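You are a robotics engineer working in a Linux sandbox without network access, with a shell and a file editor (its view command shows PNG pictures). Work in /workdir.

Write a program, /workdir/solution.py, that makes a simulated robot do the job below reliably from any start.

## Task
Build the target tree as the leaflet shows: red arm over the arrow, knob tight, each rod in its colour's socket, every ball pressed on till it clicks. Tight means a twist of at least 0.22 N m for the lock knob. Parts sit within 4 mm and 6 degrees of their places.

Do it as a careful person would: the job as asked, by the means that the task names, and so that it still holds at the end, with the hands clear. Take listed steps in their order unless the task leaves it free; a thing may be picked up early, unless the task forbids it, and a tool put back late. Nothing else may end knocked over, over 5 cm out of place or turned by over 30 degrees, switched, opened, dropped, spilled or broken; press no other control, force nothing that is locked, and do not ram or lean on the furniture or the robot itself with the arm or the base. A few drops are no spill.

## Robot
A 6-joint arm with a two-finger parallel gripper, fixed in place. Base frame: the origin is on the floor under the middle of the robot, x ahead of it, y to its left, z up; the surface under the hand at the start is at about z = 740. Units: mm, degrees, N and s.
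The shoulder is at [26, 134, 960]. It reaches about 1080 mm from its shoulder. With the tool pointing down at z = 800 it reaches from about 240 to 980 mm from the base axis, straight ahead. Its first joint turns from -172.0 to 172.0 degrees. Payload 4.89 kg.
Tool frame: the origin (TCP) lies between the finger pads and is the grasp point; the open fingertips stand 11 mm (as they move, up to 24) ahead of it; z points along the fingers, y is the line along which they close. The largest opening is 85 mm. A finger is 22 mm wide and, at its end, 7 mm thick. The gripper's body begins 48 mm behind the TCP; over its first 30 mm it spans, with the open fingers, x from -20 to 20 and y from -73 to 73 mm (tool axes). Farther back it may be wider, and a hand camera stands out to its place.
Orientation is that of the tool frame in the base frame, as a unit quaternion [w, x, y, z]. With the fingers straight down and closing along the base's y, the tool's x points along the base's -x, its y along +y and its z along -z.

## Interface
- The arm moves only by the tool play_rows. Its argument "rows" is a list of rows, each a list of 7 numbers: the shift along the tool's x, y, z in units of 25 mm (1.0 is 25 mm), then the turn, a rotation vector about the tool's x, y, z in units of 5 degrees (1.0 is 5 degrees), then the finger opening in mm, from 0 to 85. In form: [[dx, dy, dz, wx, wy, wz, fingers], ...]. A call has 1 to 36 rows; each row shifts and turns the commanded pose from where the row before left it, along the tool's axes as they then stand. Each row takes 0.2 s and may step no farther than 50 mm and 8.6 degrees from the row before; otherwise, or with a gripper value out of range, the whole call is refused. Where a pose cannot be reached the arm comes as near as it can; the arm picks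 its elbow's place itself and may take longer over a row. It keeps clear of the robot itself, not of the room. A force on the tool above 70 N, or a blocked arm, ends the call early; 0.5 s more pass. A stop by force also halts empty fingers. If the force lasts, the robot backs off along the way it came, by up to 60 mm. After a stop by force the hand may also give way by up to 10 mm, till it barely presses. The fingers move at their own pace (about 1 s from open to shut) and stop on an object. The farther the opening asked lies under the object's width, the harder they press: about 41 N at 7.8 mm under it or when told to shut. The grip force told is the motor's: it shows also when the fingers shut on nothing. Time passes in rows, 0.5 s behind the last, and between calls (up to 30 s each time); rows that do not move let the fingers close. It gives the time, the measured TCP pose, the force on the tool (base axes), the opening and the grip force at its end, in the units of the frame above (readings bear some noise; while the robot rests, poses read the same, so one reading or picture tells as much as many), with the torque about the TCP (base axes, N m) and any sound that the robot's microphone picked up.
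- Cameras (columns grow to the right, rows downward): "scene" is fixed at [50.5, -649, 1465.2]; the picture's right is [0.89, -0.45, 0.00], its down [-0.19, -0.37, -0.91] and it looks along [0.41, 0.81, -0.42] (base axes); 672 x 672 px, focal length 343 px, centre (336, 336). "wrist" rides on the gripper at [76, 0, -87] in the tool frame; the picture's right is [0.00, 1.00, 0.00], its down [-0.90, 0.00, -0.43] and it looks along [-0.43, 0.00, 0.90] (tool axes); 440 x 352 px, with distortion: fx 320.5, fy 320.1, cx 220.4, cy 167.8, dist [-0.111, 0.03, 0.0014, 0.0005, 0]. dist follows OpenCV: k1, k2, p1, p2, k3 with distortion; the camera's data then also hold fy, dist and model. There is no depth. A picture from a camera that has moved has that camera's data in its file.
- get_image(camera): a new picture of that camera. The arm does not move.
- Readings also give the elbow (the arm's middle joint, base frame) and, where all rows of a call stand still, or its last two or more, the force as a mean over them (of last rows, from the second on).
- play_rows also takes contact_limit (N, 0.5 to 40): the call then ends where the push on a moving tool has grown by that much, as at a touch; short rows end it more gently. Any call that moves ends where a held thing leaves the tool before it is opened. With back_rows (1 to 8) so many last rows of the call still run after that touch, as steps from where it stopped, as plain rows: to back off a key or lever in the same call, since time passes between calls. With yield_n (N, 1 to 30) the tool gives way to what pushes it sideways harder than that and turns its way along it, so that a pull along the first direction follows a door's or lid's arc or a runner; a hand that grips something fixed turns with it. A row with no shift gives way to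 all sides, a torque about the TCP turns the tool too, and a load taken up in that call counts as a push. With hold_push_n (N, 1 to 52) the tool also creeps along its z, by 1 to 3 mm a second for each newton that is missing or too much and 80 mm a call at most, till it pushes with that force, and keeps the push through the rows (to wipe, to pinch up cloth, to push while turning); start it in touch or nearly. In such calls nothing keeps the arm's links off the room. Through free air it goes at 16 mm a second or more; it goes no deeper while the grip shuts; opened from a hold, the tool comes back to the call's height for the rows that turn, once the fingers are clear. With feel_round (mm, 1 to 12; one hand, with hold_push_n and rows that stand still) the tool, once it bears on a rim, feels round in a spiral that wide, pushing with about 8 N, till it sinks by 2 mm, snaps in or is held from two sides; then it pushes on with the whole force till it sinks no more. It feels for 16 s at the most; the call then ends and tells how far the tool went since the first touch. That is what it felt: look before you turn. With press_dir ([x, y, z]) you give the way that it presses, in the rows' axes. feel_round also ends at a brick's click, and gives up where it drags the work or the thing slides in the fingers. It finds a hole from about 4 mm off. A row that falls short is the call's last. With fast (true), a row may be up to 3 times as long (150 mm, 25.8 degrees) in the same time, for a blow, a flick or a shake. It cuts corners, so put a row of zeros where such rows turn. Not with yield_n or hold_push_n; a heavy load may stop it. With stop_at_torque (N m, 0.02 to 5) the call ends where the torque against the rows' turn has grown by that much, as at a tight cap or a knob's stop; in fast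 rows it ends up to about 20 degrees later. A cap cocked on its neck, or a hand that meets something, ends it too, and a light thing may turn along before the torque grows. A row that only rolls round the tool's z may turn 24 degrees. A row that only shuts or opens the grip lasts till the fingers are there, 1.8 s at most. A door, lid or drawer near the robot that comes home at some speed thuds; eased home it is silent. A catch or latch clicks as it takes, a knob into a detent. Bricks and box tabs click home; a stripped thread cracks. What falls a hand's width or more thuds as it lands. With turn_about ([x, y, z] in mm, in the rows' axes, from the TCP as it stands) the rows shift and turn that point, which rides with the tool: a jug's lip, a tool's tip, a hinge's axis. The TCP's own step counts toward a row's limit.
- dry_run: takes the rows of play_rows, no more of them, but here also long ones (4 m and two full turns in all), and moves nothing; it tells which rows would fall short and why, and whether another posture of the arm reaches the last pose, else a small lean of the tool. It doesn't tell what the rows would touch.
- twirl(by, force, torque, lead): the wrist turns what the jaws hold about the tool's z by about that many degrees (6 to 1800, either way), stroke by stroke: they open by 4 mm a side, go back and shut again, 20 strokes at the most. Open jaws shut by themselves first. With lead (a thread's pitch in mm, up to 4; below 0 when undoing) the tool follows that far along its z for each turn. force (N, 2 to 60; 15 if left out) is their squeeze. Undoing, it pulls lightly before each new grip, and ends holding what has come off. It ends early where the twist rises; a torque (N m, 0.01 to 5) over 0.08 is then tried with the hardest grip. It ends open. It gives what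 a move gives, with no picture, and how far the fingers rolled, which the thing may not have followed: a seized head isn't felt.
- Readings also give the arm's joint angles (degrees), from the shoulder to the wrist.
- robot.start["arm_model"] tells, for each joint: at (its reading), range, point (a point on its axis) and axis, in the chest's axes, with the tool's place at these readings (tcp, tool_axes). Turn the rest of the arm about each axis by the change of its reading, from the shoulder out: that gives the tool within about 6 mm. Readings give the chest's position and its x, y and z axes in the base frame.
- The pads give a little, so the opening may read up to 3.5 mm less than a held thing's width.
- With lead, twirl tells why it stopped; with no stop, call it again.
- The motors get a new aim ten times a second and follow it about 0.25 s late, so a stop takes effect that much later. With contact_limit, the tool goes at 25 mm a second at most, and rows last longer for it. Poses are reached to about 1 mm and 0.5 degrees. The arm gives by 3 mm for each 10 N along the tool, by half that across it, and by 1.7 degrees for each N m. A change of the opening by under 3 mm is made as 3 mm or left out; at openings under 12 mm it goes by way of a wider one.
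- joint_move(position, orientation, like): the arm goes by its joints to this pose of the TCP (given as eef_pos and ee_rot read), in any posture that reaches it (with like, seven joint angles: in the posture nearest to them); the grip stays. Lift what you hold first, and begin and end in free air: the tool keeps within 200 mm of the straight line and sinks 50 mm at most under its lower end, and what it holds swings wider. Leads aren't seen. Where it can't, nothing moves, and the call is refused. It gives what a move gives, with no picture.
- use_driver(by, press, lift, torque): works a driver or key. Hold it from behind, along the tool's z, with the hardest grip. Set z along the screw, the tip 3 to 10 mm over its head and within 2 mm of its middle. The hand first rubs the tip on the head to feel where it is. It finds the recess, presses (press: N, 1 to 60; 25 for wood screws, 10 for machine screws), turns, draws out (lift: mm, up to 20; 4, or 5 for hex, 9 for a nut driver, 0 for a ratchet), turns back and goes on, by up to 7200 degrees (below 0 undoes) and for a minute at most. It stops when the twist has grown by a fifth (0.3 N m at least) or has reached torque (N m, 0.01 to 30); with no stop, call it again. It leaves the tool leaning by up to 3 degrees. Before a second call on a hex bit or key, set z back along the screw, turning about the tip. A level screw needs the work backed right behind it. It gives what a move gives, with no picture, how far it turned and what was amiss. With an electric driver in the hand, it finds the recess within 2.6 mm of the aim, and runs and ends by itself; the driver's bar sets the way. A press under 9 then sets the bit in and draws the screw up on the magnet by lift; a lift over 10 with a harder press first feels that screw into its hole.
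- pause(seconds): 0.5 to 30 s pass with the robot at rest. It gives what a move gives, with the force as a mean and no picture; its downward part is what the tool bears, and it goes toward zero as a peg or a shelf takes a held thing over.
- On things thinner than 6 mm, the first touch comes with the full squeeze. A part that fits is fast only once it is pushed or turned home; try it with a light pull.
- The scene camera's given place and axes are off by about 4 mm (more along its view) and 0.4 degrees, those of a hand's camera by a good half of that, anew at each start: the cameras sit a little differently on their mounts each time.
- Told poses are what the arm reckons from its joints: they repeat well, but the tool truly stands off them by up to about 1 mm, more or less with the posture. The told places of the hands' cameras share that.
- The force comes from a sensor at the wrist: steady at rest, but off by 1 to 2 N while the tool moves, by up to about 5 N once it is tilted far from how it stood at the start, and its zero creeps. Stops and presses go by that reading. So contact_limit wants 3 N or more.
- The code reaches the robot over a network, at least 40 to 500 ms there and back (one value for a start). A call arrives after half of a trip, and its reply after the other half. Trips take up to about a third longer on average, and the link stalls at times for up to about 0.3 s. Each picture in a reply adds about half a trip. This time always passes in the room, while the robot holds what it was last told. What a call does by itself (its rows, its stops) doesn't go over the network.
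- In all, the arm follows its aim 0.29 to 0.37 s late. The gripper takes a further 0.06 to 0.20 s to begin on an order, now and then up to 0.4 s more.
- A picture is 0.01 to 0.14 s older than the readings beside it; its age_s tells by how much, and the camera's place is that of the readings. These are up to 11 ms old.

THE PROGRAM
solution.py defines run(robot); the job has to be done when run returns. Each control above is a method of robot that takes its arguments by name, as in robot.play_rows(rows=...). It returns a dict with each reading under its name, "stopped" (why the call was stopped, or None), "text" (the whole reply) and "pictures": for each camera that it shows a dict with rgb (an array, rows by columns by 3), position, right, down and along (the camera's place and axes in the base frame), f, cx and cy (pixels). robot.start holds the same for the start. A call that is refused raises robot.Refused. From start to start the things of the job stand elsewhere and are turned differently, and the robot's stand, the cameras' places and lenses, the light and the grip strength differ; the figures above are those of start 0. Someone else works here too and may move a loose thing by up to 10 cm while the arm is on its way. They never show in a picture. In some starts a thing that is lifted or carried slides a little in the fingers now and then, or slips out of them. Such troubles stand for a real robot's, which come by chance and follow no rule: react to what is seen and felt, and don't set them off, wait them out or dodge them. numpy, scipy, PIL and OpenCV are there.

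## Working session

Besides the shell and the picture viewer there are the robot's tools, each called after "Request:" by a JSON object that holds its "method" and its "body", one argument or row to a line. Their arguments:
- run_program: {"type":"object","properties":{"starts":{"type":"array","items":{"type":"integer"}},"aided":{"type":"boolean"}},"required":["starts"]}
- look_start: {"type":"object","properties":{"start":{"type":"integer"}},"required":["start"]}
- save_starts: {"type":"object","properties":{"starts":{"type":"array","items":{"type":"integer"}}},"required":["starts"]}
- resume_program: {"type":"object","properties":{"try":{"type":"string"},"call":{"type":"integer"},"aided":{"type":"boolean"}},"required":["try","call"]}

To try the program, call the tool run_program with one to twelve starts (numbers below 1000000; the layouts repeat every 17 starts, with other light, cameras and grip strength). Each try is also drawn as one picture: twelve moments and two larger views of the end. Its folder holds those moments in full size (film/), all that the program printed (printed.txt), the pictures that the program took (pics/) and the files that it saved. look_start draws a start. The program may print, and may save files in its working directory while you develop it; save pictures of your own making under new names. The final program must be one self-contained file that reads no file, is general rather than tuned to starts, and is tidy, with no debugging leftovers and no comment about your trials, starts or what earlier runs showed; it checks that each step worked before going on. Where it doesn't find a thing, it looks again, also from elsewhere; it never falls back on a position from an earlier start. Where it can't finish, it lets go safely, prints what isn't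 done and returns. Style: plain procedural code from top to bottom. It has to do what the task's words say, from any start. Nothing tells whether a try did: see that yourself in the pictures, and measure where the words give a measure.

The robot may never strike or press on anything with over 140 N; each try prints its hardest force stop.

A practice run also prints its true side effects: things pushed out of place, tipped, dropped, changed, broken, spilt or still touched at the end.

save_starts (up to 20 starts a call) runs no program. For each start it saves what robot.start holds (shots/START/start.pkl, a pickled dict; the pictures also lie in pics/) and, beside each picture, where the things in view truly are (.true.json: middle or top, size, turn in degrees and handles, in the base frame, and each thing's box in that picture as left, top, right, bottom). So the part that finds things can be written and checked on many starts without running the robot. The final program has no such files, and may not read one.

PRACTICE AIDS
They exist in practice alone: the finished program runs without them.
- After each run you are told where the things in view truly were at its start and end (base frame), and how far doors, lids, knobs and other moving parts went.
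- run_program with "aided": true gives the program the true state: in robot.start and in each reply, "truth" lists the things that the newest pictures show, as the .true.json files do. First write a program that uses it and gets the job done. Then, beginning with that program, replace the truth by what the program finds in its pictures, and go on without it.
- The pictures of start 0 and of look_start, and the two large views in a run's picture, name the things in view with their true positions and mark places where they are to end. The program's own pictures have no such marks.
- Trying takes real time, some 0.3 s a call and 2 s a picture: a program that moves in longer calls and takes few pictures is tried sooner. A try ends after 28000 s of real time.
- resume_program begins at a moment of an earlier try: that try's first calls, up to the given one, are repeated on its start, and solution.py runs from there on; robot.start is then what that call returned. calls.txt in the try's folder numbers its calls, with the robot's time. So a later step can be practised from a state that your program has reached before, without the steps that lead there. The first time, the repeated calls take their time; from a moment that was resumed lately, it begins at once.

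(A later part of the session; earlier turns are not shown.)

```bash
cd /workdir && sed -n 1,420p solution.py
```

```text
"""Builds the target tree: hub, lock knob, large ball, five rods, five small balls.

The parts are modelled as cylinders and spheres. They are found by colour in the wrist
camera's pictures and measured by fitting their outlines, on the table, in the fingers
and on the tree. The same models keep the hand and the arm clear of things.
Lengths are in mm, angles in degrees, and a pose is a 4x4 matrix.
"""
from itertools import product
from types import SimpleNamespace

import cv2
import numpy as np
from scipy.spatial.transform import Rotation

# What a pixel shows. The five colours stand in the order of the hub's sockets.
RED, BLUE, YELLOW, GREEN, ORANGE, TABLE, GREY, BLACK = range(8)
HUES = {RED: (-25, 12, 0.42), BLUE: (203, 255, 0.35), YELLOW: (34, 70, 0.42),      # from, to, least saturation
        GREEN: (90, 155, 0.26), ORANGE: (12, 34, 0.45)}
LIKENESS = np.array([[1, -0.5, -0.5], [0, -1, 1], [0.5, 0.5, -1], [0, 1, -1], [1, 0, -1],  # RGB sums that are high
                     [-1, 0.5, 0.5], [0, 0, 0], [-0.2, -0.2, -0.2]])                       # on each label
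COLOUR_NAMES = ("red", "blue", "yellow", "green", "orange")
TABLE_RGB = np.array([0.63, 1.0, 1.0])
TABLE_HEIGHT = 740.0

ROD_LENGTHS = (68.0, 113.0, 83.0, 128.0, 98.0)
SOCKET_TILT = 28.0
PIN_LENGTH = 20.3
HUB_SEAT = 45.0          # heights over the foot's underside
KNOB_SEAT = 77.0
POST_TOP = 87.0
FOOT_TOP = 17.5
HOLES = range(-90, 91, 45)      # along the rod holder

SURVEY_HEIGHT = 340.0    # of the TCP over the table, well above the leaflet
HOVER = 85.0             # how far over a grip the hand stops to look
KNOB_TORQUE = 0.3        # N m, with some margin over what counts as tight
ATTEMPTS = 10            # for each part

# Angles of the first joint, and how far the upper arm may rise there before it leans on the robot's mast.
STEEPEST = (15, 30, 50, 70, 90), (122, 110, 105, 105, 98)

UP = np.array([0.0, 0.0, 1.0])
STILL = np.zeros(6)

# What is known about the robot and the table; filled in by begin().
S = SimpleNamespace()


class Trouble(Exception):
    """A step did not work out; the text says what was seen or felt."""


# ---------------------------------------------------------------- geometry

def length(v):
    return np.linalg.norm(v, axis=-1)


def unit(v):
    return v / (length(v)[..., None] + 1e-12)


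def shift(x, y, z):
    pose = np.eye(4)
    pose[:3, 3] = x, y, z
    return pose


def turn(x, y, z):
    """The turn by a rotation vector."""
    pose = np.eye(4)
    pose[:3, :3] = Rotation.from_rotvec([x, y, z], degrees=True).as_matrix()
    return pose


SPINS = np.array([turn(0, 0, angle) for angle in range(0, 360, 10)])


def twist(values):
    return shift(*values[:3]) @ turn(*values[3:6])


def inverse(pose):
    return np.linalg.inv(pose)


def step_between(start, end):
    """Shift and rotation vector from one pose to another, in the first one's axes."""
    change = inverse(start) @ end
    return np.r_[change[:3, 3], Rotation.from_matrix(change[:3, :3]).as_rotvec(degrees=True)]


def apply(poses, points):
    """Points carried by one pose, or by each of a stack of poses."""
    return points @ np.swapaxes(poses[..., :3, :3], -1, -2) + poses[..., None, :3, 3]


def heading(v):
    return np.degrees(np.arctan2(v[..., 1], v[..., 0]))


def angle_between(u, v):
    return np.degrees(np.arccos(np.clip(u @ v, -1, 1)))


# ---------------------------------------------------------------- models
# A solid is a row: centre (3), axis (3), radius, half length (0 for a sphere), colour,
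# and whether its outline is true enough to measure by.

def cylinder(low, high, radius, colour, exact=True):
    return np.array([[0, 0, (low + high) / 2, 0, 0, 1, radius, (high - low) / 2, colour, exact]], float)


def sphere(height, radius, colour):
    return np.array([[0, 0, height, 0, 0, 0, radius, 0, colour, True]], float)


def placed(solids, pose):
    return np.column_stack([apply(pose, solids[:, :3]), solids[:, 3:6] @ pose[:3, :3].T, solids[:, 6:]])


def filling(solids):
    """Spheres (x, y, z, radius) that roughly fill the solids."""
    spheres = []
    for solid in solids:
        span = max(solid[7] - solid[6] / 2, 0)
        spheres += [np.r_[solid[:3] + step * solid[3:6], solid[6]]
                    for step in np.linspace(-span, span, int(np.ceil(span / solid[6])) + 1)]
    return np.array(spheres)


def socket_mouth(colour):
    """A socket's mouth in the hub's frame, z out of the socket and x away from the hub."""
    return turn(0, 0, 72 * colour) @ shift(49.4, 0, 29.5) @ turn(0, SOCKET_TILT, 0)


def foot_model():
    """The foot, with x along its arrow."""
    return np.vstack([cylinder(2, 14.5, 60, GREY), cylinder(14.5, FOOT_TOP, 57, GREY, False),
                      cylinder(FOOT_TOP, 44.1, 12.2, GREY), cylinder(44.1, 57, 7.5, GREY, False),
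                      cylinder(57, 84.7, 4.15, GREY),
                      placed(cylinder(FOOT_TOP, FOOT_TOP + 0.2, 5, RED, False), shift(26, 0, 0))])


def hub_model():
    """The hub, with x along its red arm."""
    solids = [cylinder(0, 30.8, 16, GREY), cylinder(30.8, 30.9, 4.35, BLACK)]
    for colour in HUES:
        socket = np.vstack([cylinder(-6.9, -1, 8.55, colour), cylinder(-1, -0.9, 4.05, BLACK),
                            cylinder(-25, -6.9, 7, BLACK, False)])
        arm = turn(0, 0, 72 * colour) @ shift(0, 0, 4.5) @ turn(0, 90, 0)
        solids += [placed(socket, socket_mouth(colour)), placed(cylinder(16, 48, 5, GREY, False), arm)]
    return np.vstack(solids)


def knob_model():
    return np.vstack([cylinder(0, 12, 9, RED), cylinder(12, 29.5, 14, RED), cylinder(29.5, 39.2, 7, RED),
                      cylinder(39.2, 40, 6, RED, False), cylinder(40, 46.4, 4, GREY)])


def rod_model(colour):
    top = ROD_LENGTHS[colour]
    return np.vstack([cylinder(0, 23.3, 4, GREY), cylinder(23.3, 42.9, 6.7, colour),
                      cylinder(42.9, 46, 3.85, BLACK, False), cylinder(46, top - 16.1, 3.85, BLACK),
                      cylinder(top - 16.1, top - 9.1, 5.4, GREY), cylinder(top - 9.1, top - 1.4, 2.95, GREY)])


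def ball_model(radius, collar):
    return np.vstack([sphere(radius + 7, radius, GREY), cylinder(0.5, 10, collar, BLACK)])


def new_part(name, kind, model, marks=(), stands_at=0, **details):
    """marks: (colour, point) pairs that it is spotted by. stands_at: how far over the table it stands at first.

    Among the details, it is best gripped at one of the heights in grips, with the fingertips bite
    beyond that, and the fingers then stand apart by something within widths. leeway is the extra
    room that the fingers need beside it once they have touched something there.
    """
    return SimpleNamespace(name=name, kind=kind, model=model, marks=marks, stands_at=stands_at, pose=None,
                           built=False, clicked=False, leeway=0, **details)


def new_seat(carrier, pose, depth):
    """A place for a part in the frame of its carrier, depth below where the two first touch."""
    return SimpleNamespace(carrier=carrier, pose=pose, depth=depth)


def place_of(seat):
    return seat.carrier.pose @ seat.pose


def new_ball(name, radius, collar, carrier, height):
    return new_part(name, "ball", ball_model(radius, collar), [(GREY, (0, 0, radius + 7))], widths=(2 * radius,),
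                    grips=(radius + 7,), bite=radius + 2.5, seat=new_seat(carrier, shift(0, 0, height), 8))


def new_rod(colour):
    top = ROD_LENGTHS[colour]
    lowest = max(top - 51, 39)
    return new_part(COLOUR_NAMES[colour] + " rod", "rod", rod_model(colour), [(colour, (0, 0, 33))], 4, widths=(8, 14),
                    grips=(lowest, lowest + 4, *np.arange(top - 12, 30, -12)), bite=12,
                    seat=new_seat(S.hub, socket_mouth(colour) @ shift(0, 0, -PIN_LENGTH), PIN_LENGTH))


def new_parts():
    holes = np.vstack([placed(cylinder(24, 24.1, 4.35, BLACK), shift(x, 0, 0)) for x in HOLES])
    S.holder = new_part("rod holder", "holder", holes)
    S.foot = new_part("foot", "foot", foot_model(), [(RED, (26, 0, FOOT_TOP))])
    S.hub = new_part("hub", "hub", hub_model(), [(colour, socket_mouth(colour)[:3] @ (0, 0, -3, 1)) for colour in HUES],
                     widths=(32,), grips=(24,), bite=10,
                     seat=new_seat(S.foot, shift(0, 0, HUB_SEAT), POST_TOP - HUB_SEAT))
    S.knob = new_part("lock knob", "knob", knob_model(), [(RED, (0, 0, 22))], widths=(28,), grips=(21,), bite=10,
                      seat=new_seat(S.foot, shift(0, 0, KNOB_SEAT), POST_TOP - KNOB_SEAT))
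    large_ball = new_ball("large ball", 17, 8.5, S.knob, 40)
    colours = np.argsort(ROD_LENGTHS)
    rods = [new_rod(colour) for colour in colours]
    balls = [new_ball("ball for the " + rod.name, 12.5, 7, rod, ROD_LENGTHS[colour] - 8)
             for rod, colour in zip(rods, colours)]
    S.parts = [S.foot, S.hub, S.knob, large_ball, *rods[::-1], *balls]      # in the order of the leaflet
    S.foot.built = True


def box(pose, size):
    return SimpleNamespace(pose=pose, half=np.array(size, float) / 2)


def fingertip(opening):
    """How far the fingertips stand ahead of the TCP."""
    return np.sqrt(57.0 ** 2 - (opening / 2 - 5) ** 2) - 33


def finger_boxes(tool, opening):
    """The fingers, as far as they hide things from the wrist camera."""
    gap, tip = opening / 2, fingertip(opening)
    return [box(tool @ shift(0, side * (gap + y), tip + z), size) for side in (-1, 1)
            for y, z, size in ((5.5, -19, (24, 11, 40)), (12, -33, (26, 20, 30)), (20, -60, (42, 44, 44)))]


def distances(points, solids, boxes):
    """How far each point is from the nearest solid or box; below 0 inside it."""
    centre, axis, radius, half = solids[:, :3], solids[:, 3:6], solids[:, 6], solids[:, 7]
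    along = points @ axis.T - (centre * axis).sum(1)
    square = (points ** 2).sum(1)[:, None] - 2 * points @ centre.T + (centre ** 2).sum(1)
    side, end = np.sqrt(np.maximum(square - along ** 2, 0)) - radius, np.where(half > 0, abs(along) - half, -radius)
    nearest = np.where((side > 0) & (end > 0), np.hypot(side, end), np.maximum(side, end)).min(1, initial=1e3)
    for block in boxes:
        beyond = abs((points - block.pose[:3, 3]) @ block.pose[:3, :3]) - block.half
        nearest = np.minimum(nearest, length(np.maximum(beyond, 0)) + np.minimum(beyond.max(1), 0))
    return nearest


# ---------------------------------------------------------------- pictures

def label_pixels(rgb):
    hue, saturation, value = cv2.split(cv2.cvtColor(cv2.GaussianBlur(rgb, (0, 0), 0.7), cv2.COLOR_RGB2HSV))
    hue = (hue + 60) % 360 - 60
    chroma = saturation * value
    labels = np.where(value < 0.5, BLACK, GREY).astype(np.uint8)
    labels[(hue > 155) & (hue < 203) & (saturation > 0.22) & (chroma > 0.06)] = TABLE
    for colour, (low, high, least) in HUES.items():
        labels[(hue >= low) & (hue < high) & (saturation > least) & (chroma > 0.12)] = colour
    return labels


def table_colour(rgb):
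    """The mean colour of the teal table in a picture, and the pixels that have it."""
    rgb = cv2.GaussianBlur(rgb, (0, 0), 1).astype(float) + 2
    red, blue = np.log(rgb[..., 0] / rgb[..., 1]), np.log(rgb[..., 2] / rgb[..., 1])
    teal = (red < -0.2) & (abs(blue) < 0.25) & (rgb[..., 1] > 30)
    if teal.sum() < 1000:
        raise Trouble("the table is not in view")
    teal = (red < np.median(red[teal]) + 0.25) & (abs(blue - np.median(blue[teal])) < 0.08) & (rgb[..., 1] > 30)
    return np.median(rgb[teal], axis=0), teal


def make_view(picture, tool, opening):
    """A wrist picture with its colours evened out, its labels and its camera."""
    if S.gain is None:
        S.gain = (TABLE_RGB / table_colour(picture["rgb"])[0]).astype(np.float32)
    rgb = picture["rgb"].astype(np.float32) * S.gain
    told = np.eye(4)
    told[:3] = np.column_stack([picture[key] for key in ("right", "down", "along", "position")])
    matrix = np.array([[picture["f"], 0, picture["cx"]], [0, picture["fy"], picture["cy"]], [0, 0, 1]])
    return SimpleNamespace(rgb=rgb, labels=label_pixels(rgb), told=told, matrix=matrix,
                           dist=np.array(picture["dist"], float), tool=tool, fingers=finger_boxes(tool, opening))


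def camera(view):
    return view.told @ S.hand_eye


def project(view, points):
    """Pixels of points; those far outside the field of view get -100."""
    pose = camera(view)
    local = (points - pose[:3, 3]) @ pose[:3, :3]
    depth = np.maximum(local[..., 2], 1e-3)
    x, y = np.clip(local[..., 0] / depth, -2, 2), np.clip(local[..., 1] / depth, -2, 2)
    k1, k2, p1, p2, k3 = view.dist
    r2 = x * x + y * y
    scale = 1 + r2 * (k1 + r2 * (k2 + r2 * k3))
    bent = np.stack([x * scale + 2 * p1 * x * y + p2 * (r2 + 2 * x * x),
                     y * scale + 2 * p2 * x * y + p1 * (r2 + 2 * y * y)], -1)
    return np.where(r2[..., None] < 1.5, bent * np.diag(view.matrix)[:2] + view.matrix[:2, 2], -100.0)


def rays_through(view, pixels):
    flat = cv2.undistortPointsIter(np.reshape(pixels, (-1, 1, 2)).astype(float), view.matrix, view.dist,
                                   None, None, (cv2.TERM_CRITERIA_COUNT, 10, 0))[:, 0]
    return unit(np.column_stack([flat, np.ones(len(flat))]) @ camera(view)[:3, :3].T)


def at_height(view, pixels, height):
    eye, rays = camera(view)[:3, 3], rays_through(view, pixels)
    return eye + rays * (height - eye[2]) / np.minimum(rays[:, 2:], -1e-3)


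def labels_at(view, pixels):
    """The labels at these pixels, -1 outside the picture."""
    u, v = np.rint(pixels[..., 0]).astype(int), np.rint(pixels[..., 1]).astype(int)
    rows, columns = view.labels.shape
    inside = (u >= 0) & (u < columns) & (v >= 0) & (v < rows)
    return np.where(inside, view.labels[v * inside, u * inside].astype(int), -1)


# ---------------------------------------------------------------- outlines

def solids_of(parts):
    return np.vstack([np.zeros((0, 10))] + [placed(part.model, part.pose) for part in parts])


def solids_but(*parts):
    """The solids of all other parts whose place is known."""
    return solids_of([other for other in S.parts if other.pose is not None and all(other is not p for p in parts)])


def cast(solids, boxes, eye, rays):
    """For each ray, the index of the first solid or box that it meets (-1 for none) and how far off."""
    centre, axis, radius, half = solids[:, :3] - eye, solids[:, 3:6], solids[:, 6], solids[:, 7]
    along, offset = rays @ axis.T + 1e-9, (centre * axis).sum(1)
    a, b = 1 - along ** 2 + 1e-8, rays @ centre.T - along * offset
    square = b * b - a * ((centre ** 2).sum(1) - offset ** 2 - radius ** 2)
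    root, half = np.sqrt(np.maximum(square, 0)), np.where(half > 0, half, 1.0) / abs(along)
    near = np.maximum((b - root) / a, offset / along - half)
    far = np.minimum((b + root) / a, offset / along + half)
    hits = [np.full((len(rays), 1), 1e6), np.where((square > 0) & (near < far) & (near > 0), near, np.inf)]
    for block in boxes:
        local = rays @ block.pose[:3, :3] + 1e-9
        middle = (block.pose[:3, 3] - eye) @ block.pose[:3, :3] / local
        near, far = (middle - block.half / abs(local)).max(1), (middle + block.half / abs(local)).min(1)
        hits.append(np.where((near < far) & (near > 0), near, np.inf)[:, None])
    hits = np.hstack(hits)
    return hits.argmin(1) - 1, hits.min(1)


def outline(solids, eye):
    """Points on the solids' rims and silhouettes, the tangents there and whose they are."""
    points, tangents, owners = [], [], []
    for index in np.flatnonzero(solids[:, 9]):
        centre, axis, radius, half = solids[index, :3], solids[index, 3:6], *solids[index, 6:8]
        sight = centre - eye
        if half == 0:
            axis, share = unit(sight), radius / length(sight)
            centre, radius = centre - axis * radius * share, radius * np.sqrt(max(1 - share ** 2, 0))
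        across = unit(np.cross(axis, sight + [0.01, 0.02, 0]))
        beyond = np.cross(across, axis)
        angles = np.linspace(0, 2 * np.pi, int(np.clip(4 * radius, 16, 64)), endpoint=False)[:, None]
        spokes = np.cos(angles) * across + np.sin(angles) * beyond
        for end in (-half, half) if half > 0.5 else (half,):
            points.append(centre + end * axis + radius * spokes)
            tangents.append(np.cross(axis, spokes))
        lean = radius / (sight @ beyond + 1e-9)
        if half > 0.5 and abs(lean) < 1:
            steps = np.linspace(-half, half, int(min(half, 12)) + 3)[1:-1, None]
            for side in (-1, 1):
                points.append(centre + steps * axis + radius * (side * np.sqrt(1 - lean ** 2) * across - lean * beyond))
                tangents.append(np.tile(axis, (len(steps), 1)))
        owners += [index] * (sum(map(len, points)) - len(owners))
    return np.vstack(points), np.vstack(tangents), np.array(owners)


def match_edges(view, solids, others, reach):
    """The visible outline of the solids, and how many pixels outward of it the picture has an edge."""
    eye = camera(view)[:3, 3]
    points, tangents, owners = outline(solids, eye)
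    depth = length(points - eye)
    normals, pixel = unit(np.cross(tangents, points - eye)), depth / view.matrix[0, 0]
    scene, boxes = np.vstack([solids, others]), S.boxes + view.fingers
    colours = np.r_[scene[:, 8], TABLE, np.full(len(boxes), -1)].astype(int)
    (one, one_depth), (two, two_depth) = (cast(scene, boxes, eye, unit(points + side * pixel[:, None] * normals - eye))
                                          for side in (-1.0, 1.0))
    outer, outer_depth = np.where(one == owners, two, one), np.where(one == owners, two_depth, one_depth)
    normals[two == owners] *= -1
    keep = ((one == owners) != (two == owners)) & (outer_depth > depth - 3)
    keep &= (colours[outer] != colours[owners]) | (outer_depth > depth + 12)
    offsets = np.arange(-np.ceil(reach) - 1.5, np.ceil(reach) + 1.6, 0.5)
    pixels = project(view, points[:, None] + offsets[:, None] * (pixel[:, None] * normals)[:, None])
    keep &= (labels_at(view, pixels[:, [0, -1]]) >= 0).all(1)
    if not keep.any():
        return None
    pixels, colour, behind = pixels[keep].astype(np.float32), colours[owners[keep]], colours[outer[keep]]
    contrast = np.where(((colour == GREY) & (behind >= 0))[:, None], -LIKENESS[behind], LIKENESS[colour])
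    profile = cv2.remap(view.rgb, pixels[..., 0], pixels[..., 1], cv2.INTER_CUBIC)
    slope = length(profile[:, 1:-3] + profile[:, :-4] - profile[:, 3:-1] - profile[:, 4:]) / 3
    step = ((profile[:, :-4] - profile[:, 4:]) * contrast[:, None]).sum(2)[:, 1:-1]
    step[~contrast.any(1)] = 0.04       # grey on grey may be lighter or darker
    before, middle, after, offsets = slope[:, :-2], slope[:, 1:-1], slope[:, 2:], offsets[3:-3]
    merit = (middle >= before) & (middle > after) & (middle > 0.05)
    merit = merit * np.minimum(middle / 0.2, 1) * np.clip(0.3 + step / 0.1, 0.1, 1) * np.exp(-(offsets / reach) ** 2)
    best = np.arange(len(merit)), merit.argmax(1)
    found = offsets[best[1]] + 0.25 * (before - after)[best] / np.minimum((before - 2 * middle + after)[best], -1e-6)
    return SimpleNamespace(points=points[keep], normals=normals[keep], pixel=pixel[keep], colour=colour,
                           owner=owners[keep], offset=np.where(merit[best] > 0, found, 0), merit=merit[best])


def motion_rows(edges, frame):
    """How many pixels each edge point goes outward per mm and per degree that a frame moves."""
    normals, arms = edges.normals @ frame[:3, :3], (edges.points - frame[:3, 3]) @ frame[:3, :3]
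    return np.hstack([normals, np.radians(np.cross(arms, normals))]) / edges.pixel[:, None]
```

Request:
{"method": "run_program", "body": {
  "starts": [141,142,143,144,145,146,147,148,149,150,151,152]
}}

```text
start 141: the program ran to its end; ended at 872 s after 364 calls; force stops 0; side effects: none; picture: runs/031_start141/film.png
truly, at the start (base frame, mm): target tree foot middle [505.0, 329.0, 784.0], turned -114.0 degrees; five-arm hub middle [326.0, 465.0, 757.0], turned 141.0 degrees; red target rod middle [745.0, 218.0, 778.0], turned -47.0 degrees; blue target rod middle [838.0, 119.0, 800.0], turned -47.0 degrees; yellow target rod middle [714.0, 250.0, 785.0], turned -47.0 degrees; green target rod middle [776.0, 185.0, 808.0], turned -47.0 degrees; orange target rod middle [807.0, 152.0, 793.0], turned -47.0 degrees; lock knob middle [360.0, 305.0, 764.0], turned -147.0 degrees; target ball middle [474.0, 187.0, 756.0], turned -14.0 degrees; target ball middle [567.0, 63.0, 756.0], turned 168.0 degrees; target ball middle [734.0, 14.0, 756.0], turned -63.0 degrees; target ball middle [603.0, 427.0, 756.0], turned -132.0 degrees; target ball middle [563.0, 198.0, 756.0], turned -67.0 degrees; large target ball middle [637.0, 290.0, 761.0], turned -97.0 degrees; ball holder middle [658.0, 120.0, 745.0], turned -45.0 degrees; rod holder middle [776.0, 185.0, 752.0], turned -47.0 degrees
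truly, at the end (base frame, mm): target tree foot middle [505.0, 329.0, 784.0], turned -114.0 degrees; five-arm hub middle [501.0, 331.0, 802.0], turned -114.0 degrees; red target rod middle [454.0, 352.0, 827.0], turned -17.0 degrees; blue target rod middle [460.0, 279.0, 846.0], turned -25.0 degrees; yellow target rod middle [536.0, 277.0, 833.0], turned -40.0 degrees; green target rod middle [575.0, 345.0, 853.0], turned -33.0 degrees; orange target rod middle [512.0, 393.0, 840.0], turned -4.0 degrees; lock knob middle [505.0, 329.0, 841.0], turned -61.0 degrees; target ball middle [515.0, 421.0, 890.0], turned 27.0 degrees; target ball middle [610.0, 352.0, 916.0], turned -159.0 degrees; target ball middle [439.0, 255.0, 903.0], turned -35.0 degrees; target ball middle [435.0, 360.0, 864.0], turned -62.0 degrees; target ball middle [548.0, 256.0, 877.0], turned -50.0 degrees; large target ball middle [505.0, 329.0, 878.0], turned -94.0 degrees; target tree leaflet middle [789.0, 509.0, 873.0], turned -46.0 degrees; ball holder middle [658.0, 120.0, 745.0], turned -45.0 degrees
the blue rod is not where it was seen
the blue rod is not where it was seen

start 142: the program ran to its end; ended at 778 s after 308 calls; force stops 0; side effects: none; picture: runs/031_start142/film.png
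truly, at the start (base frame, mm): target tree foot middle [592.0, 467.0, 784.0], turned -54.0 degrees; five-arm hub middle [440.0, 683.0, 757.0], turned -157.0 degrees; red target rod middle [793.0, 345.0, 778.0], turned -37.0 degrees; blue target rod middle [901.0, 263.0, 800.0], turned -37.0 degrees; yellow target rod middle [757.0, 372.0, 785.0], turned -37.0 degrees; green target rod middle [829.0, 318.0, 808.0], turned -37.0 degrees; orange target rod middle [865.0, 290.0, 793.0], turned -37.0 degrees; lock knob middle [526.0, 317.0, 764.0], turned -96.0 degrees; target ball middle [713.0, 442.0, 756.0], turned -21.0 degrees; target ball middle [709.0, 65.0, 756.0], turned -2.0 degrees; target ball middle [422.0, 418.0, 756.0], turned 125.0 degrees; target ball middle [896.0, 128.0, 756.0], turned -75.0 degrees; target ball middle [567.0, 267.0, 756.0], turned -60.0 degrees; large target ball middle [778.0, 110.0, 761.0], turned 157.0 degrees; ball holder middle [693.0, 226.0, 745.0], turned -45.0 degrees
truly, at the end (base frame, mm): target tree foot middle [592.0, 467.0, 784.0], turned -54.0 degrees; five-arm hub middle [588.0, 464.0, 802.0], turned -54.0 degrees; red target rod middle [546.0, 433.0, 827.0], turned -30.0 degrees; blue target rod middle [613.0, 403.0, 846.0], turned -20.0 degrees; yellow target rod middle [652.0, 467.0, 833.0], turned -36.0 degrees; green target rod middle [614.0, 535.0, 853.0], turned -18.0 degrees; orange target rod middle [540.0, 504.0, 840.0], turned -11.0 degrees; lock knob middle [592.0, 467.0, 841.0], turned -2.0 degrees; target ball middle [517.0, 521.0, 890.0], turned -82.0 degrees; target ball middle [623.0, 373.0, 903.0], turned 8.0 degrees; target ball middle [530.0, 421.0, 864.0], turned 112.0 degrees; target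 ball middle [625.0, 568.0, 916.0], turned -35.0 degrees; target ball middle [676.0, 467.0, 877.0], turned -53.0 degrees; large target ball middle [592.0, 467.0, 878.0], turned -166.0 degrees; target tree leaflet middle [801.0, 581.0, 873.0], turned -47.0 degrees; ball holder middle [693.0, 226.0, 745.0], turned -45.0 degrees

start 143: the program ran to its end; ended at 793 s after 327 calls; force stops 0; side effects: none; picture: runs/031_start143/film.png
truly, at the start (base frame, mm): target tree foot middle [625.0, 486.0, 784.0], turned -145.0 degrees; five-arm hub middle [346.0, 502.0, 757.0], turned 66.0 degrees; blue target rod middle [908.0, 204.0, 800.0], turned -48.0 degrees; yellow target rod middle [787.0, 337.0, 785.0], turned -48.0 degrees; green target rod middle [847.0, 270.0, 808.0], turned -48.0 degrees; orange target rod middle [877.0, 237.0, 793.0], turned -48.0 degrees; lock knob middle [541.0, 559.0, 764.0], turned -29.0 degrees; target ball middle [990.0, 337.0, 756.0], turned -63.0 degrees; target ball middle [625.0, 170.0, 756.0], turned 88.0 degrees; target ball middle [609.0, 313.0, 756.0], turned 99.0 degrees; target ball middle [559.0, 330.0, 756.0], turned 49.0 degrees; large target ball middle [694.0, 317.0, 761.0], turned -61.0 degrees; ball holder middle [693.0, 226.0, 745.0], turned -45.0 degrees; rod holder middle [847.0, 270.0, 752.0], turned -48.0 degrees
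truly, at the end (base frame, mm): target tree foot middle [625.0, 486.0, 784.0], turned -145.0 degrees; five-arm hub middle [622.0, 489.0, 802.0], turned -146.0 degrees; red target rod middle [593.0, 533.0, 827.0], turned -7.0 degrees; blue target rod middle [560.0, 468.0, 846.0], turned -10.0 degrees; yellow target rod middle [622.0, 426.0, 833.0], turned -31.0 degrees; green target rod middle [691.0, 461.0, 853.0], turned -38.0 degrees; orange target rod middle [664.0, 536.0, 840.0], turned -23.0 degrees; lock knob middle [625.0, 486.0, 841.0], turned 72.0 degrees; target ball middle [725.0, 449.0, 916.0], turned 92.0 degrees; target ball middle [582.0, 550.0, 864.0], turned -61.0 degrees; target ball middle [529.0, 459.0, 903.0], turned 104.0 degrees; target ball middle [682.0, 557.0, 890.0], turned 123.0 degrees; target ball middle [621.0, 401.0, 877.0], turned 43.0 degrees; large target ball middle [625.0, 486.0, 878.0], turned -85.0 degrees; target tree leaflet middle [819.0, 598.0, 873.0], turned -39.0 degrees; ball holder middle [694.0, 225.0, 745.0], turned -46.0 degrees
the ball for the green rod slipped out of the fingers

start 144: the program ran to its end; ended at 1035 s after 442 calls; force stops 0; side effects: none; picture: runs/031_start144/film.png
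truly, at the start (base frame, mm): target tree foot middle [534.0, 497.0, 784.0], turned -49.0 degrees; five-arm hub middle [347.0, 640.0, 757.0], turned -169.0 degrees; red target rod middle [735.0, 340.0, 778.0], turned -48.0 degrees; blue target rod middle [826.0, 240.0, 800.0], turned -48.0 degrees; yellow target rod middle [705.0, 373.0, 785.0], turned -48.0 degrees; green target rod middle [765.0, 306.0, 808.0], turned -48.0 degrees; orange target rod middle [795.0, 273.0, 793.0], turned -48.0 degrees; lock knob middle [497.0, 613.0, 764.0], turned -88.0 degrees; target ball middle [800.0, 124.0, 756.0], turned -125.0 degrees; target ball middle [936.0, 341.0, 756.0], turned 165.0 degrees; target ball middle [519.0, 343.0, 756.0], turned 74.0 degrees; target ball middle [692.0, 97.0, 756.0], turned 126.0 degrees; target ball middle [421.0, 411.0, 756.0], turned 159.0 degrees; large target ball middle [689.0, 468.0, 761.0], turned -142.0 degrees; ball holder middle [658.0, 262.0, 745.0], turned -45.0 degrees; rod holder middle [765.0, 306.0, 752.0], turned -48.0 degrees
truly, at the end (base frame, mm): target tree foot middle [534.0, 497.0, 784.0], turned -49.0 degrees; five-arm hub middle [531.0, 494.0, 802.0], turned -50.0 degrees; red target rod middle [491.0, 460.0, 827.0], turned -39.0 degrees; blue target rod middle [560.0, 435.0, 846.0], turned -18.0 degrees; yellow target rod middle [594.0, 501.0, 833.0], turned -4.0 degrees; green target rod middle [550.0, 566.0, 853.0], turned -10.0 degrees; orange target rod middle [480.0, 530.0, 840.0], turned -143.0 degrees; lock knob middle [534.0, 497.0, 841.0], turned -3.0 degrees; target ball middle [558.0, 601.0, 916.0], turned 98.0 degrees; target ball middle [456.0, 545.0, 890.0], turned -162.0 degrees; target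 ball middle [618.0, 503.0, 877.0], turned 89.0 degrees; target ball middle [572.0, 405.0, 903.0], turned 142.0 degrees; target ball middle [475.0, 447.0, 864.0], turned 156.0 degrees; large target ball middle [534.0, 497.0, 878.0], turned -136.0 degrees; target tree leaflet middle [752.0, 667.0, 873.0], turned -37.0 degrees; ball holder middle [658.0, 262.0, 745.0], turned -45.0 degrees
the lock knob is not where it was seen
the orange rod slipped out of the fingers
the ball for the orange rod slipped out of the fingers

start 145: the program ran to its end; ended at 877 s after 326 calls; force stops 0; side effects: none; picture: runs/031_start145/film.png
truly, at the start (base frame, mm): target tree foot middle [571.0, 364.0, 784.0], turned 148.0 degrees; five-arm hub middle [504.0, 551.0, 757.0], turned -52.0 degrees; red target rod middle [821.0, 298.0, 778.0], turned -41.0 degrees; blue target rod middle [924.0, 210.0, 800.0], turned -41.0 degrees; yellow target rod middle [787.0, 327.0, 785.0], turned -41.0 degrees; green target rod middle [855.0, 269.0, 808.0], turned -41.0 degrees; orange target rod middle [889.0, 239.0, 793.0], turned -41.0 degrees; lock knob middle [438.0, 448.0, 764.0], turned 64.0 degrees; target ball middle [662.0, 421.0, 756.0], turned 91.0 degrees; target ball middle [847.0, 118.0, 756.0], turned -68.0 degrees; target ball middle [657.0, 298.0, 756.0], turned 24.0 degrees; target ball middle [695.0, 486.0, 756.0], turned 140.0 degrees; target ball middle [596.0, 229.0, 756.0], turned -46.0 degrees; large target ball middle [844.0, 7.0, 761.0], turned 142.0 degrees
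truly, at the end (base frame, mm): target tree foot middle [571.0, 364.0, 784.0], turned 148.0 degrees; five-arm hub middle [573.0, 368.0, 802.0], turned 148.0 degrees; red target rod middle [601.0, 412.0, 827.0], turned -27.0 degrees; blue target rod middle [527.0, 415.0, 846.0], turned 9.0 degrees; yellow target rod middle [515.0, 341.0, 833.0], turned -27.0 degrees; green target rod middle [576.0, 293.0, 853.0], turned -40.0 degrees; orange target rod middle [633.0, 349.0, 840.0], turned -39.0 degrees; lock knob middle [571.0, 364.0, 841.0], turned 148.0 degrees; target ball middle [611.0, 430.0, 864.0], turned 172.0 degrees; target ball middle [579.0, 258.0, 916.0], turned -60.0 degrees; target ball middle [493.0, 332.0, 877.0], turned -164.0 degrees; target ball middle [507.0, 440.0, 903.0], turned -140.0 degrees; target ball middle [660.0, 342.0, 890.0], turned -63.0 degrees; large target ball middle [571.0, 364.0, 878.0], turned 173.0 degrees; ball holder middle [728.0, 191.0, 745.0], turned -45.0 degrees; rod holder middle [855.0, 268.0, 752.0], turned -41.0 degrees
the ball for the red rod is not where it was seen

start 146: the program ran to its end; ended at 742 s after 301 calls; force stops 0; side effects: none; picture: runs/031_start146/film.png
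truly, at the start (base frame, mm): target tree foot middle [539.0, 332.0, 784.0], turned 134.0 degrees; five-arm hub middle [456.0, 524.0, 757.0], turned 151.0 degrees; red target rod middle [808.0, 330.0, 778.0], turned -41.0 degrees; blue target rod middle [910.0, 241.0, 800.0], turned -41.0 degrees; yellow target rod middle [774.0, 360.0, 785.0], turned -41.0 degrees; green target rod middle [842.0, 301.0, 808.0], turned -41.0 degrees; orange target rod middle [876.0, 271.0, 793.0], turned -41.0 degrees; lock knob middle [547.0, 463.0, 764.0], turned 22.0 degrees; target ball middle [749.0, 41.0, 756.0], turned 109.0 degrees; target ball middle [873.0, 106.0, 756.0], turned -19.0 degrees; target ball middle [1011.0, 229.0, 756.0], turned 48.0 degrees; target ball middle [607.0, 267.0, 756.0], turned 18.0 degrees; target ball middle [646.0, 293.0, 756.0], turned -43.0 degrees; large target ball middle [671.0, 381.0, 761.0], turned -53.0 degrees; ball holder middle [728.0, 191.0, 745.0], turned -45.0 degrees
truly, at the end (base frame, mm): target tree foot middle [538.0, 332.0, 784.0], turned 134.0 degrees; five-arm hub middle [542.0, 336.0, 802.0], turned 134.0 degrees; red target rod middle [580.0, 371.0, 827.0], turned -29.0 degrees; blue target rod middle [509.0, 393.0, 846.0], turned 8.0 degrees; yellow target rod middle [479.0, 324.0, 833.0], turned -12.0 degrees; green target rod middle [526.0, 262.0, 853.0], turned -45.0 degrees; orange target rod middle [595.0, 302.0, 840.0], turned -46.0 degrees; lock knob middle [538.0, 332.0, 841.0], turned 100.0 degrees; target ball middle [496.0, 422.0, 903.0], turned 159.0 degrees; target ball middle [620.0, 289.0, 890.0], turned -8.0 degrees; target ball middle [521.0, 228.0, 916.0], turned -6.0 degrees; target ball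 middle [595.0, 385.0, 864.0], turned -56.0 degrees; target ball middle [455.0, 321.0, 877.0], turned 141.0 degrees; large target ball middle [538.0, 332.0, 878.0], turned -49.0 degrees; ball holder middle [728.0, 191.0, 745.0], turned -45.0 degrees; rod holder middle [842.0, 301.0, 752.0], turned -41.0 degrees

start 147: the program ran to its end; ended at 770 s after 326 calls; force stops 0; side effects: none; picture: runs/031_start147/film.png
truly, at the start (base frame, mm): target tree foot middle [543.0, 376.0, 784.0], turned 82.0 degrees; five-arm hub middle [416.0, 502.0, 757.0], turned -26.0 degrees; red target rod middle [818.0, 278.0, 778.0], turned -42.0 degrees; blue target rod middle [918.0, 188.0, 800.0], turned -42.0 degrees; yellow target rod middle [785.0, 308.0, 785.0], turned -42.0 degrees; green target rod middle [852.0, 248.0, 808.0], turned -42.0 degrees; orange target rod middle [885.0, 218.0, 793.0], turned -42.0 degrees; lock knob middle [531.0, 533.0, 764.0], turned 92.0 degrees; target ball middle [717.0, 377.0, 756.0], turned -134.0 degrees; target ball middle [610.0, 149.0, 756.0], turned 68.0 degrees; target ball middle [743.0, 47.0, 756.0], turned -52.0 degrees; target ball middle [876.0, 330.0, 756.0], turned 62.0 degrees; target ball middle [980.0, 404.0, 756.0], turned -105.0 degrees; large target ball middle [620.0, 273.0, 761.0], turned -56.0 degrees; ball holder middle [728.0, 191.0, 745.0], turned -45.0 degrees
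truly, at the end (base frame, mm): target tree foot middle [543.0, 376.0, 784.0], turned 82.0 degrees; five-arm hub middle [548.0, 376.0, 802.0], turned 81.0 degrees; red target rod middle [599.0, 368.0, 827.0], turned -42.0 degrees; blue target rod middle [574.0, 437.0, 846.0], turned -5.0 degrees; yellow target rod middle [501.0, 418.0, 833.0], turned -11.0 degrees; green target rod middle [480.0, 344.0, 853.0], turned -27.0 degrees; orange target rod middle [554.0, 313.0, 840.0], turned -46.0 degrees; lock knob middle [543.0, 376.0, 841.0], turned 171.0 degrees; target ball middle [620.0, 364.0, 864.0], turned -144.0 degrees; target ball middle [559.0, 286.0, 890.0], turned 64.0 degrees; target ball middle [483.0, 435.0, 877.0], turned 3.0 degrees; target ball middle [588.0, 465.0, 903.0], turned 88.0 degrees; target ball middle [448.0, 328.0, 916.0], turned -178.0 degrees; large target ball middle [543.0, 376.0, 878.0], turned -33.0 degrees; ball holder middle [728.0, 191.0, 745.0], turned -45.0 degrees; target tree leaflet middle [734.0, 663.0, 873.0], turned -53.0 degrees
the large ball is not where it was seen

start 148: the program ran to its end; ended at 735 s after 306 calls; force stops 0; side effects: none; picture: runs/031_start148/film.png
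truly, at the start (base frame, mm): target tree foot middle [615.0, 466.0, 784.0], turned 62.0 degrees; five-arm hub middle [456.0, 380.0, 757.0], turned -89.0 degrees; red target rod middle [774.0, 329.0, 778.0], turned -45.0 degrees; blue target rod middle [870.0, 234.0, 800.0], turned -45.0 degrees; yellow target rod middle [742.0, 361.0, 785.0], turned -45.0 degrees; green target rod middle [806.0, 297.0, 808.0], turned -45.0 degrees; orange target rod middle [838.0, 265.0, 793.0], turned -45.0 degrees; lock knob middle [514.0, 275.0, 764.0], turned -32.0 degrees; target ball middle [787.0, 89.0, 756.0], turned -107.0 degrees; target ball middle [766.0, 253.0, 756.0], turned -142.0 degrees; target ball middle [812.0, 178.0, 756.0], turned -90.0 degrees; target ball middle [683.0, 112.0, 756.0], turned -127.0 degrees; target ball middle [578.0, 215.0, 756.0], turned -175.0 degrees; large target ball middle [949.0, 251.0, 761.0], turned 12.0 degrees
truly, at the end (base frame, mm): target tree foot middle [615.0, 465.0, 784.0], turned 62.0 degrees; five-arm hub middle [620.0, 463.0, 802.0], turned 61.0 degrees; red target rod middle [665.0, 439.0, 827.0], turned -52.0 degrees; blue target rod middle [665.0, 512.0, 846.0], turned 18.0 degrees; yellow target rod middle [590.0, 520.0, 833.0], turned 10.0 degrees; green target rod middle [545.0, 456.0, 853.0], turned -18.0 degrees; orange target rod middle [604.0, 403.0, 840.0], turned -35.0 degrees; lock knob middle [615.0, 465.0, 841.0], turned 69.0 degrees; target ball middle [579.0, 542.0, 877.0], turned -52.0 degrees; target ball middle [510.0, 452.0, 916.0], turned -152.0 degrees; target ball middle [598.0, 375.0, 890.0], turned -79.0 degrees; target ball middle [688.0, 534.0, 903.0], turned -100.0 degrees; target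 ball middle [683.0, 429.0, 864.0], turned -171.0 degrees; large target ball middle [615.0, 465.0, 878.0], turned 1.0 degrees; target tree leaflet middle [836.0, 611.0, 873.0], turned -57.0 degrees; rod holder middle [806.0, 298.0, 752.0], turned -45.0 degrees

start 149: the program ran to its end; ended at 776 s after 298 calls; force stops 0; side effects: none; picture: runs/031_start149/film.png
truly, at the start (base frame, mm): target tree foot middle [493.0, 399.0, 784.0], turned -139.0 degrees; five-arm hub middle [377.0, 564.0, 757.0], turned 121.0 degrees; red target rod middle [802.0, 312.0, 778.0], turned -47.0 degrees; blue target rod middle [895.0, 214.0, 800.0], turned -47.0 degrees; yellow target rod middle [771.0, 345.0, 785.0], turned -47.0 degrees; green target rod middle [833.0, 280.0, 808.0], turned -47.0 degrees; orange target rod middle [864.0, 247.0, 793.0], turned -47.0 degrees; lock knob middle [561.0, 575.0, 764.0], turned 107.0 degrees; target ball middle [556.0, 496.0, 756.0], turned 97.0 degrees; target ball middle [877.0, 89.0, 756.0], turned -38.0 degrees; target ball middle [928.0, 74.0, 756.0], turned -44.0 degrees; target ball middle [692.0, 313.0, 756.0], turned 71.0 degrees; target ball middle [729.0, 38.0, 756.0], turned 14.0 degrees; large target ball middle [629.0, 338.0, 761.0], turned -150.0 degrees
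truly, at the end (base frame, mm): target tree foot middle [493.0, 399.0, 784.0], turned -139.0 degrees; five-arm hub middle [490.0, 402.0, 802.0], turned -140.0 degrees; red target rod middle [457.0, 442.0, 827.0], turned -6.0 degrees; blue target rod middle [431.0, 374.0, 846.0], turned 14.0 degrees; yellow target rod middle [498.0, 339.0, 833.0], turned -37.0 degrees; green target rod middle [562.0, 382.0, 853.0], turned -41.0 degrees; orange target rod middle [527.0, 453.0, 840.0], turned -14.0 degrees; lock knob middle [493.0, 399.0, 841.0], turned -174.0 degrees; target ball middle [597.0, 373.0, 916.0], turned 174.0 degrees; target ball middle [444.0, 458.0, 864.0], turned 24.0 degrees; target ball middle [542.0, 477.0, 890.0], turned 18.0 degrees; target ball middle [401.0, 362.0, 903.0], turned 93.0 degrees; target ball middle [499.0, 314.0, 877.0], turned 25.0 degrees; large target ball middle [493.0, 399.0, 878.0], turned -140.0 degrees; target tree leaflet middle [797.0, 592.0, 873.0], turned -38.0 degrees; ball holder middle [728.0, 191.0, 745.0], turned -45.0 degrees

start 150: the program ran to its end; ended at 730 s after 304 calls; force stops 0; side effects: none; picture: runs/031_start150/film.png
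truly, at the start (base frame, mm): target tree foot middle [619.0, 513.0, 784.0], turned 64.0 degrees; five-arm hub middle [392.0, 585.0, 757.0], turned 21.0 degrees; red target rod middle [869.0, 290.0, 778.0], turned -50.0 degrees; blue target rod middle [956.0, 186.0, 800.0], turned -50.0 degrees; yellow target rod middle [840.0, 324.0, 785.0], turned -50.0 degrees; green target rod middle [898.0, 255.0, 808.0], turned -50.0 degrees; orange target rod middle [927.0, 221.0, 793.0], turned -50.0 degrees; lock knob middle [647.0, 371.0, 764.0], turned -20.0 degrees; target ball middle [697.0, 152.0, 756.0], turned 35.0 degrees; target ball middle [771.0, 340.0, 756.0], turned 80.0 degrees; target ball middle [685.0, 415.0, 756.0], turned -28.0 degrees; target ball middle [688.0, 300.0, 756.0], turned -48.0 degrees; target ball middle [514.0, 432.0, 756.0], turned 123.0 degrees; large target ball middle [1042.0, 303.0, 761.0], turned -66.0 degrees
truly, at the end (base frame, mm): target tree foot middle [619.0, 513.0, 784.0], turned 64.0 degrees; five-arm hub middle [623.0, 511.0, 802.0], turned 64.0 degrees; red target rod middle [669.0, 488.0, 827.0], turned -39.0 degrees; blue target rod middle [666.0, 561.0, 846.0], turned 31.0 degrees; yellow target rod middle [591.0, 566.0, 833.0], turned -8.0 degrees; green target rod middle [549.0, 501.0, 853.0], turned -22.0 degrees; orange target rod middle [610.0, 450.0, 840.0], turned -22.0 degrees; lock knob middle [619.0, 513.0, 841.0], turned 84.0 degrees; target ball middle [514.0, 495.0, 916.0], turned 77.0 degrees; target ball middle [688.0, 584.0, 903.0], turned 114.0 degrees; target ball middle [579.0, 587.0, 877.0], turned -29.0 degrees; target ball middle [606.0, 422.0, 890.0], turned -34.0 degrees; target ball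 middle [688.0, 478.0, 864.0], turned 112.0 degrees; large target ball middle [619.0, 513.0, 878.0], turned -21.0 degrees; target tree leaflet middle [896.0, 635.0, 873.0], turned -55.0 degrees

start 151: the program ran to its end; ended at 1065 s after 399 calls; force stops 0; side effects: none; picture: runs/031_start151/film.png
truly, at the start (base frame, mm): target tree foot middle [687.0, 422.0, 784.0], turned 78.0 degrees; five-arm hub middle [451.0, 411.0, 757.0], turned -102.0 degrees; red target rod middle [812.0, 254.0, 778.0], turned -45.0 degrees; blue target rod middle [907.0, 158.0, 800.0], turned -45.0 degrees; yellow target rod middle [781.0, 286.0, 785.0], turned -45.0 degrees; green target rod middle [844.0, 222.0, 808.0], turned -45.0 degrees; orange target rod middle [875.0, 190.0, 793.0], turned -45.0 degrees; lock knob middle [495.0, 524.0, 764.0], turned 116.0 degrees; target ball middle [589.0, 188.0, 756.0], turned 61.0 degrees; target ball middle [579.0, 276.0, 756.0], turned 58.0 degrees; target ball middle [876.0, 372.0, 756.0], turned -74.0 degrees; target ball middle [830.0, 13.0, 756.0], turned -86.0 degrees; large target ball middle [779.0, 41.0, 761.0], turned 19.0 degrees
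truly, at the end (base frame, mm): target tree foot middle [688.0, 422.0, 784.0], turned 78.0 degrees; five-arm hub middle [692.0, 422.0, 802.0], turned 78.0 degrees; red target rod middle [743.0, 411.0, 827.0], turned -31.0 degrees; blue target rod middle [721.0, 481.0, 846.0], turned 15.0 degrees; yellow target rod middle [647.0, 467.0, 833.0], turned -7.0 degrees; green target rod middle [622.0, 394.0, 853.0], turned -31.0 degrees; orange target rod middle [694.0, 359.0, 840.0], turned -42.0 degrees; lock knob middle [688.0, 422.0, 841.0], turned -175.0 degrees; target ball middle [737.0, 509.0, 903.0], turned 6.0 degrees; target ball middle [631.0, 485.0, 877.0], turned 78.0 degrees; target ball middle [763.0, 407.0, 864.0], turned 66.0 degrees; target ball middle [696.0, 331.0, 890.0], turned -101.0 degrees; target ball middle [590.0, 380.0, 916.0], turned 137.0 degrees; large target ball middle [688.0, 422.0, 878.0], turned 57.0 degrees; target tree leaflet middle [793.0, 650.0, 873.0], turned -46.0 degrees; ball holder middle [689.0, 186.0, 745.0], turned -42.0 degrees
the ball for the green rod slipped out of the fingers
the ball for the green rod slipped out of the fingers

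start 152: the program ran to its end; ended at 724 s after 292 calls; force stops 0; side effects: none; picture: runs/031_start152/film.png
truly, at the start (base frame, mm): target tree foot middle [389.0, 409.0, 784.0], turned -59.0 degrees; five-arm hub middle [445.0, 568.0, 757.0], turned -143.0 degrees; red target rod middle [707.0, 312.0, 778.0], turned -40.0 degrees; blue target rod middle [810.0, 225.0, 800.0], turned -40.0 degrees; yellow target rod middle [673.0, 341.0, 785.0], turned -40.0 degrees; green target rod middle [742.0, 283.0, 808.0], turned -40.0 degrees; orange target rod middle [776.0, 254.0, 793.0], turned -40.0 degrees; lock knob middle [561.0, 394.0, 764.0], turned 1.0 degrees; target ball middle [589.0, 470.0, 756.0], turned -130.0 degrees; target ball middle [728.0, 79.0, 756.0], turned 152.0 degrees; target ball middle [491.0, 307.0, 756.0], turned 89.0 degrees; target ball middle [773.0, 372.0, 756.0], turned -177.0 degrees; target ball middle [556.0, 279.0, 756.0], turned 144.0 degrees; large target ball middle [709.0, 462.0, 761.0], turned -113.0 degrees
truly, at the end (base frame, mm): target tree foot middle [389.0, 409.0, 784.0], turned -59.0 degrees; five-arm hub middle [385.0, 407.0, 802.0], turned -59.0 degrees; red target rod middle [341.0, 380.0, 827.0], turned -127.0 degrees; blue target rod middle [405.0, 344.0, 846.0], turned -21.0 degrees; yellow target rod middle [449.0, 404.0, 833.0], turned -23.0 degrees; green target rod middle [417.0, 475.0, 853.0], turned -9.0 degrees; orange target rod middle [341.0, 451.0, 840.0], turned 7.0 degrees; lock knob middle [389.0, 409.0, 841.0], turned 96.0 degrees; target ball middle [473.0, 403.0, 877.0], turned -135.0 degrees; target ball middle [431.0, 507.0, 916.0], turned -152.0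 degrees; target ball middle [323.0, 369.0, 864.0], turned -60.0 degrees; target ball middle [412.0, 313.0, 903.0], turned 178.0 degrees; target ball middle [320.0, 469.0, 890.0], turned -175.0 degrees; large target ball middle [389.0, 409.0, 878.0], turned -98.0 degrees
```

```bash
cd /workdir && ls runs/031_start141 && head -5 runs/031_start141/calls.txt | cut -c1-300 && grep -n -i -E "twirl" runs/031_start141/calls.txt | cut -c1-400; for d in runs/031_start*; do echo $d $(grep -c -i -E "click|snap" $d/calls.txt) $(grep -c -i thud $d/calls.txt) $(grep -c twirl $d/calls.txt); cat $d/printed.txt; done
```

```text
calls.txt
film
film.png
pics
printed.txt
solution.py
1 0.9 s play_rows
2 1.1 s get_image
3 5.2 s play_rows
4 5.4 s get_image
5 8.2 s play_rows
71:71 212.6 s twirl
72:72 274.3 s twirl
73:73 298.6 s twirl
runs/031_start141 0 0 3
the blue rod is not where it was seen
the blue rod is not where it was seen
runs/031_start142 0 0 3
runs/031_start143 0 0 3
the ball for the green rod slipped out of the fingers
runs/031_start144 0 0 3
the lock knob is not where it was seen
the orange rod slipped out of the fingers
the ball for the orange rod slipped out of the fingers
runs/031_start145 0 0 3
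the ball for the red rod is not where it was seen
runs/031_start146 0 0 3
runs/031_start147 0 0 3
the large ball is not where it was seen
runs/031_start148 0 0 3
runs/031_start149 0 0 3
runs/031_start150 0 0 3
runs/031_start151 0 0 3
the ball for the green rod slipped out of the fingers
the ball for the green rod slipped out of the fingers
runs/031_start152 0 0 3
```

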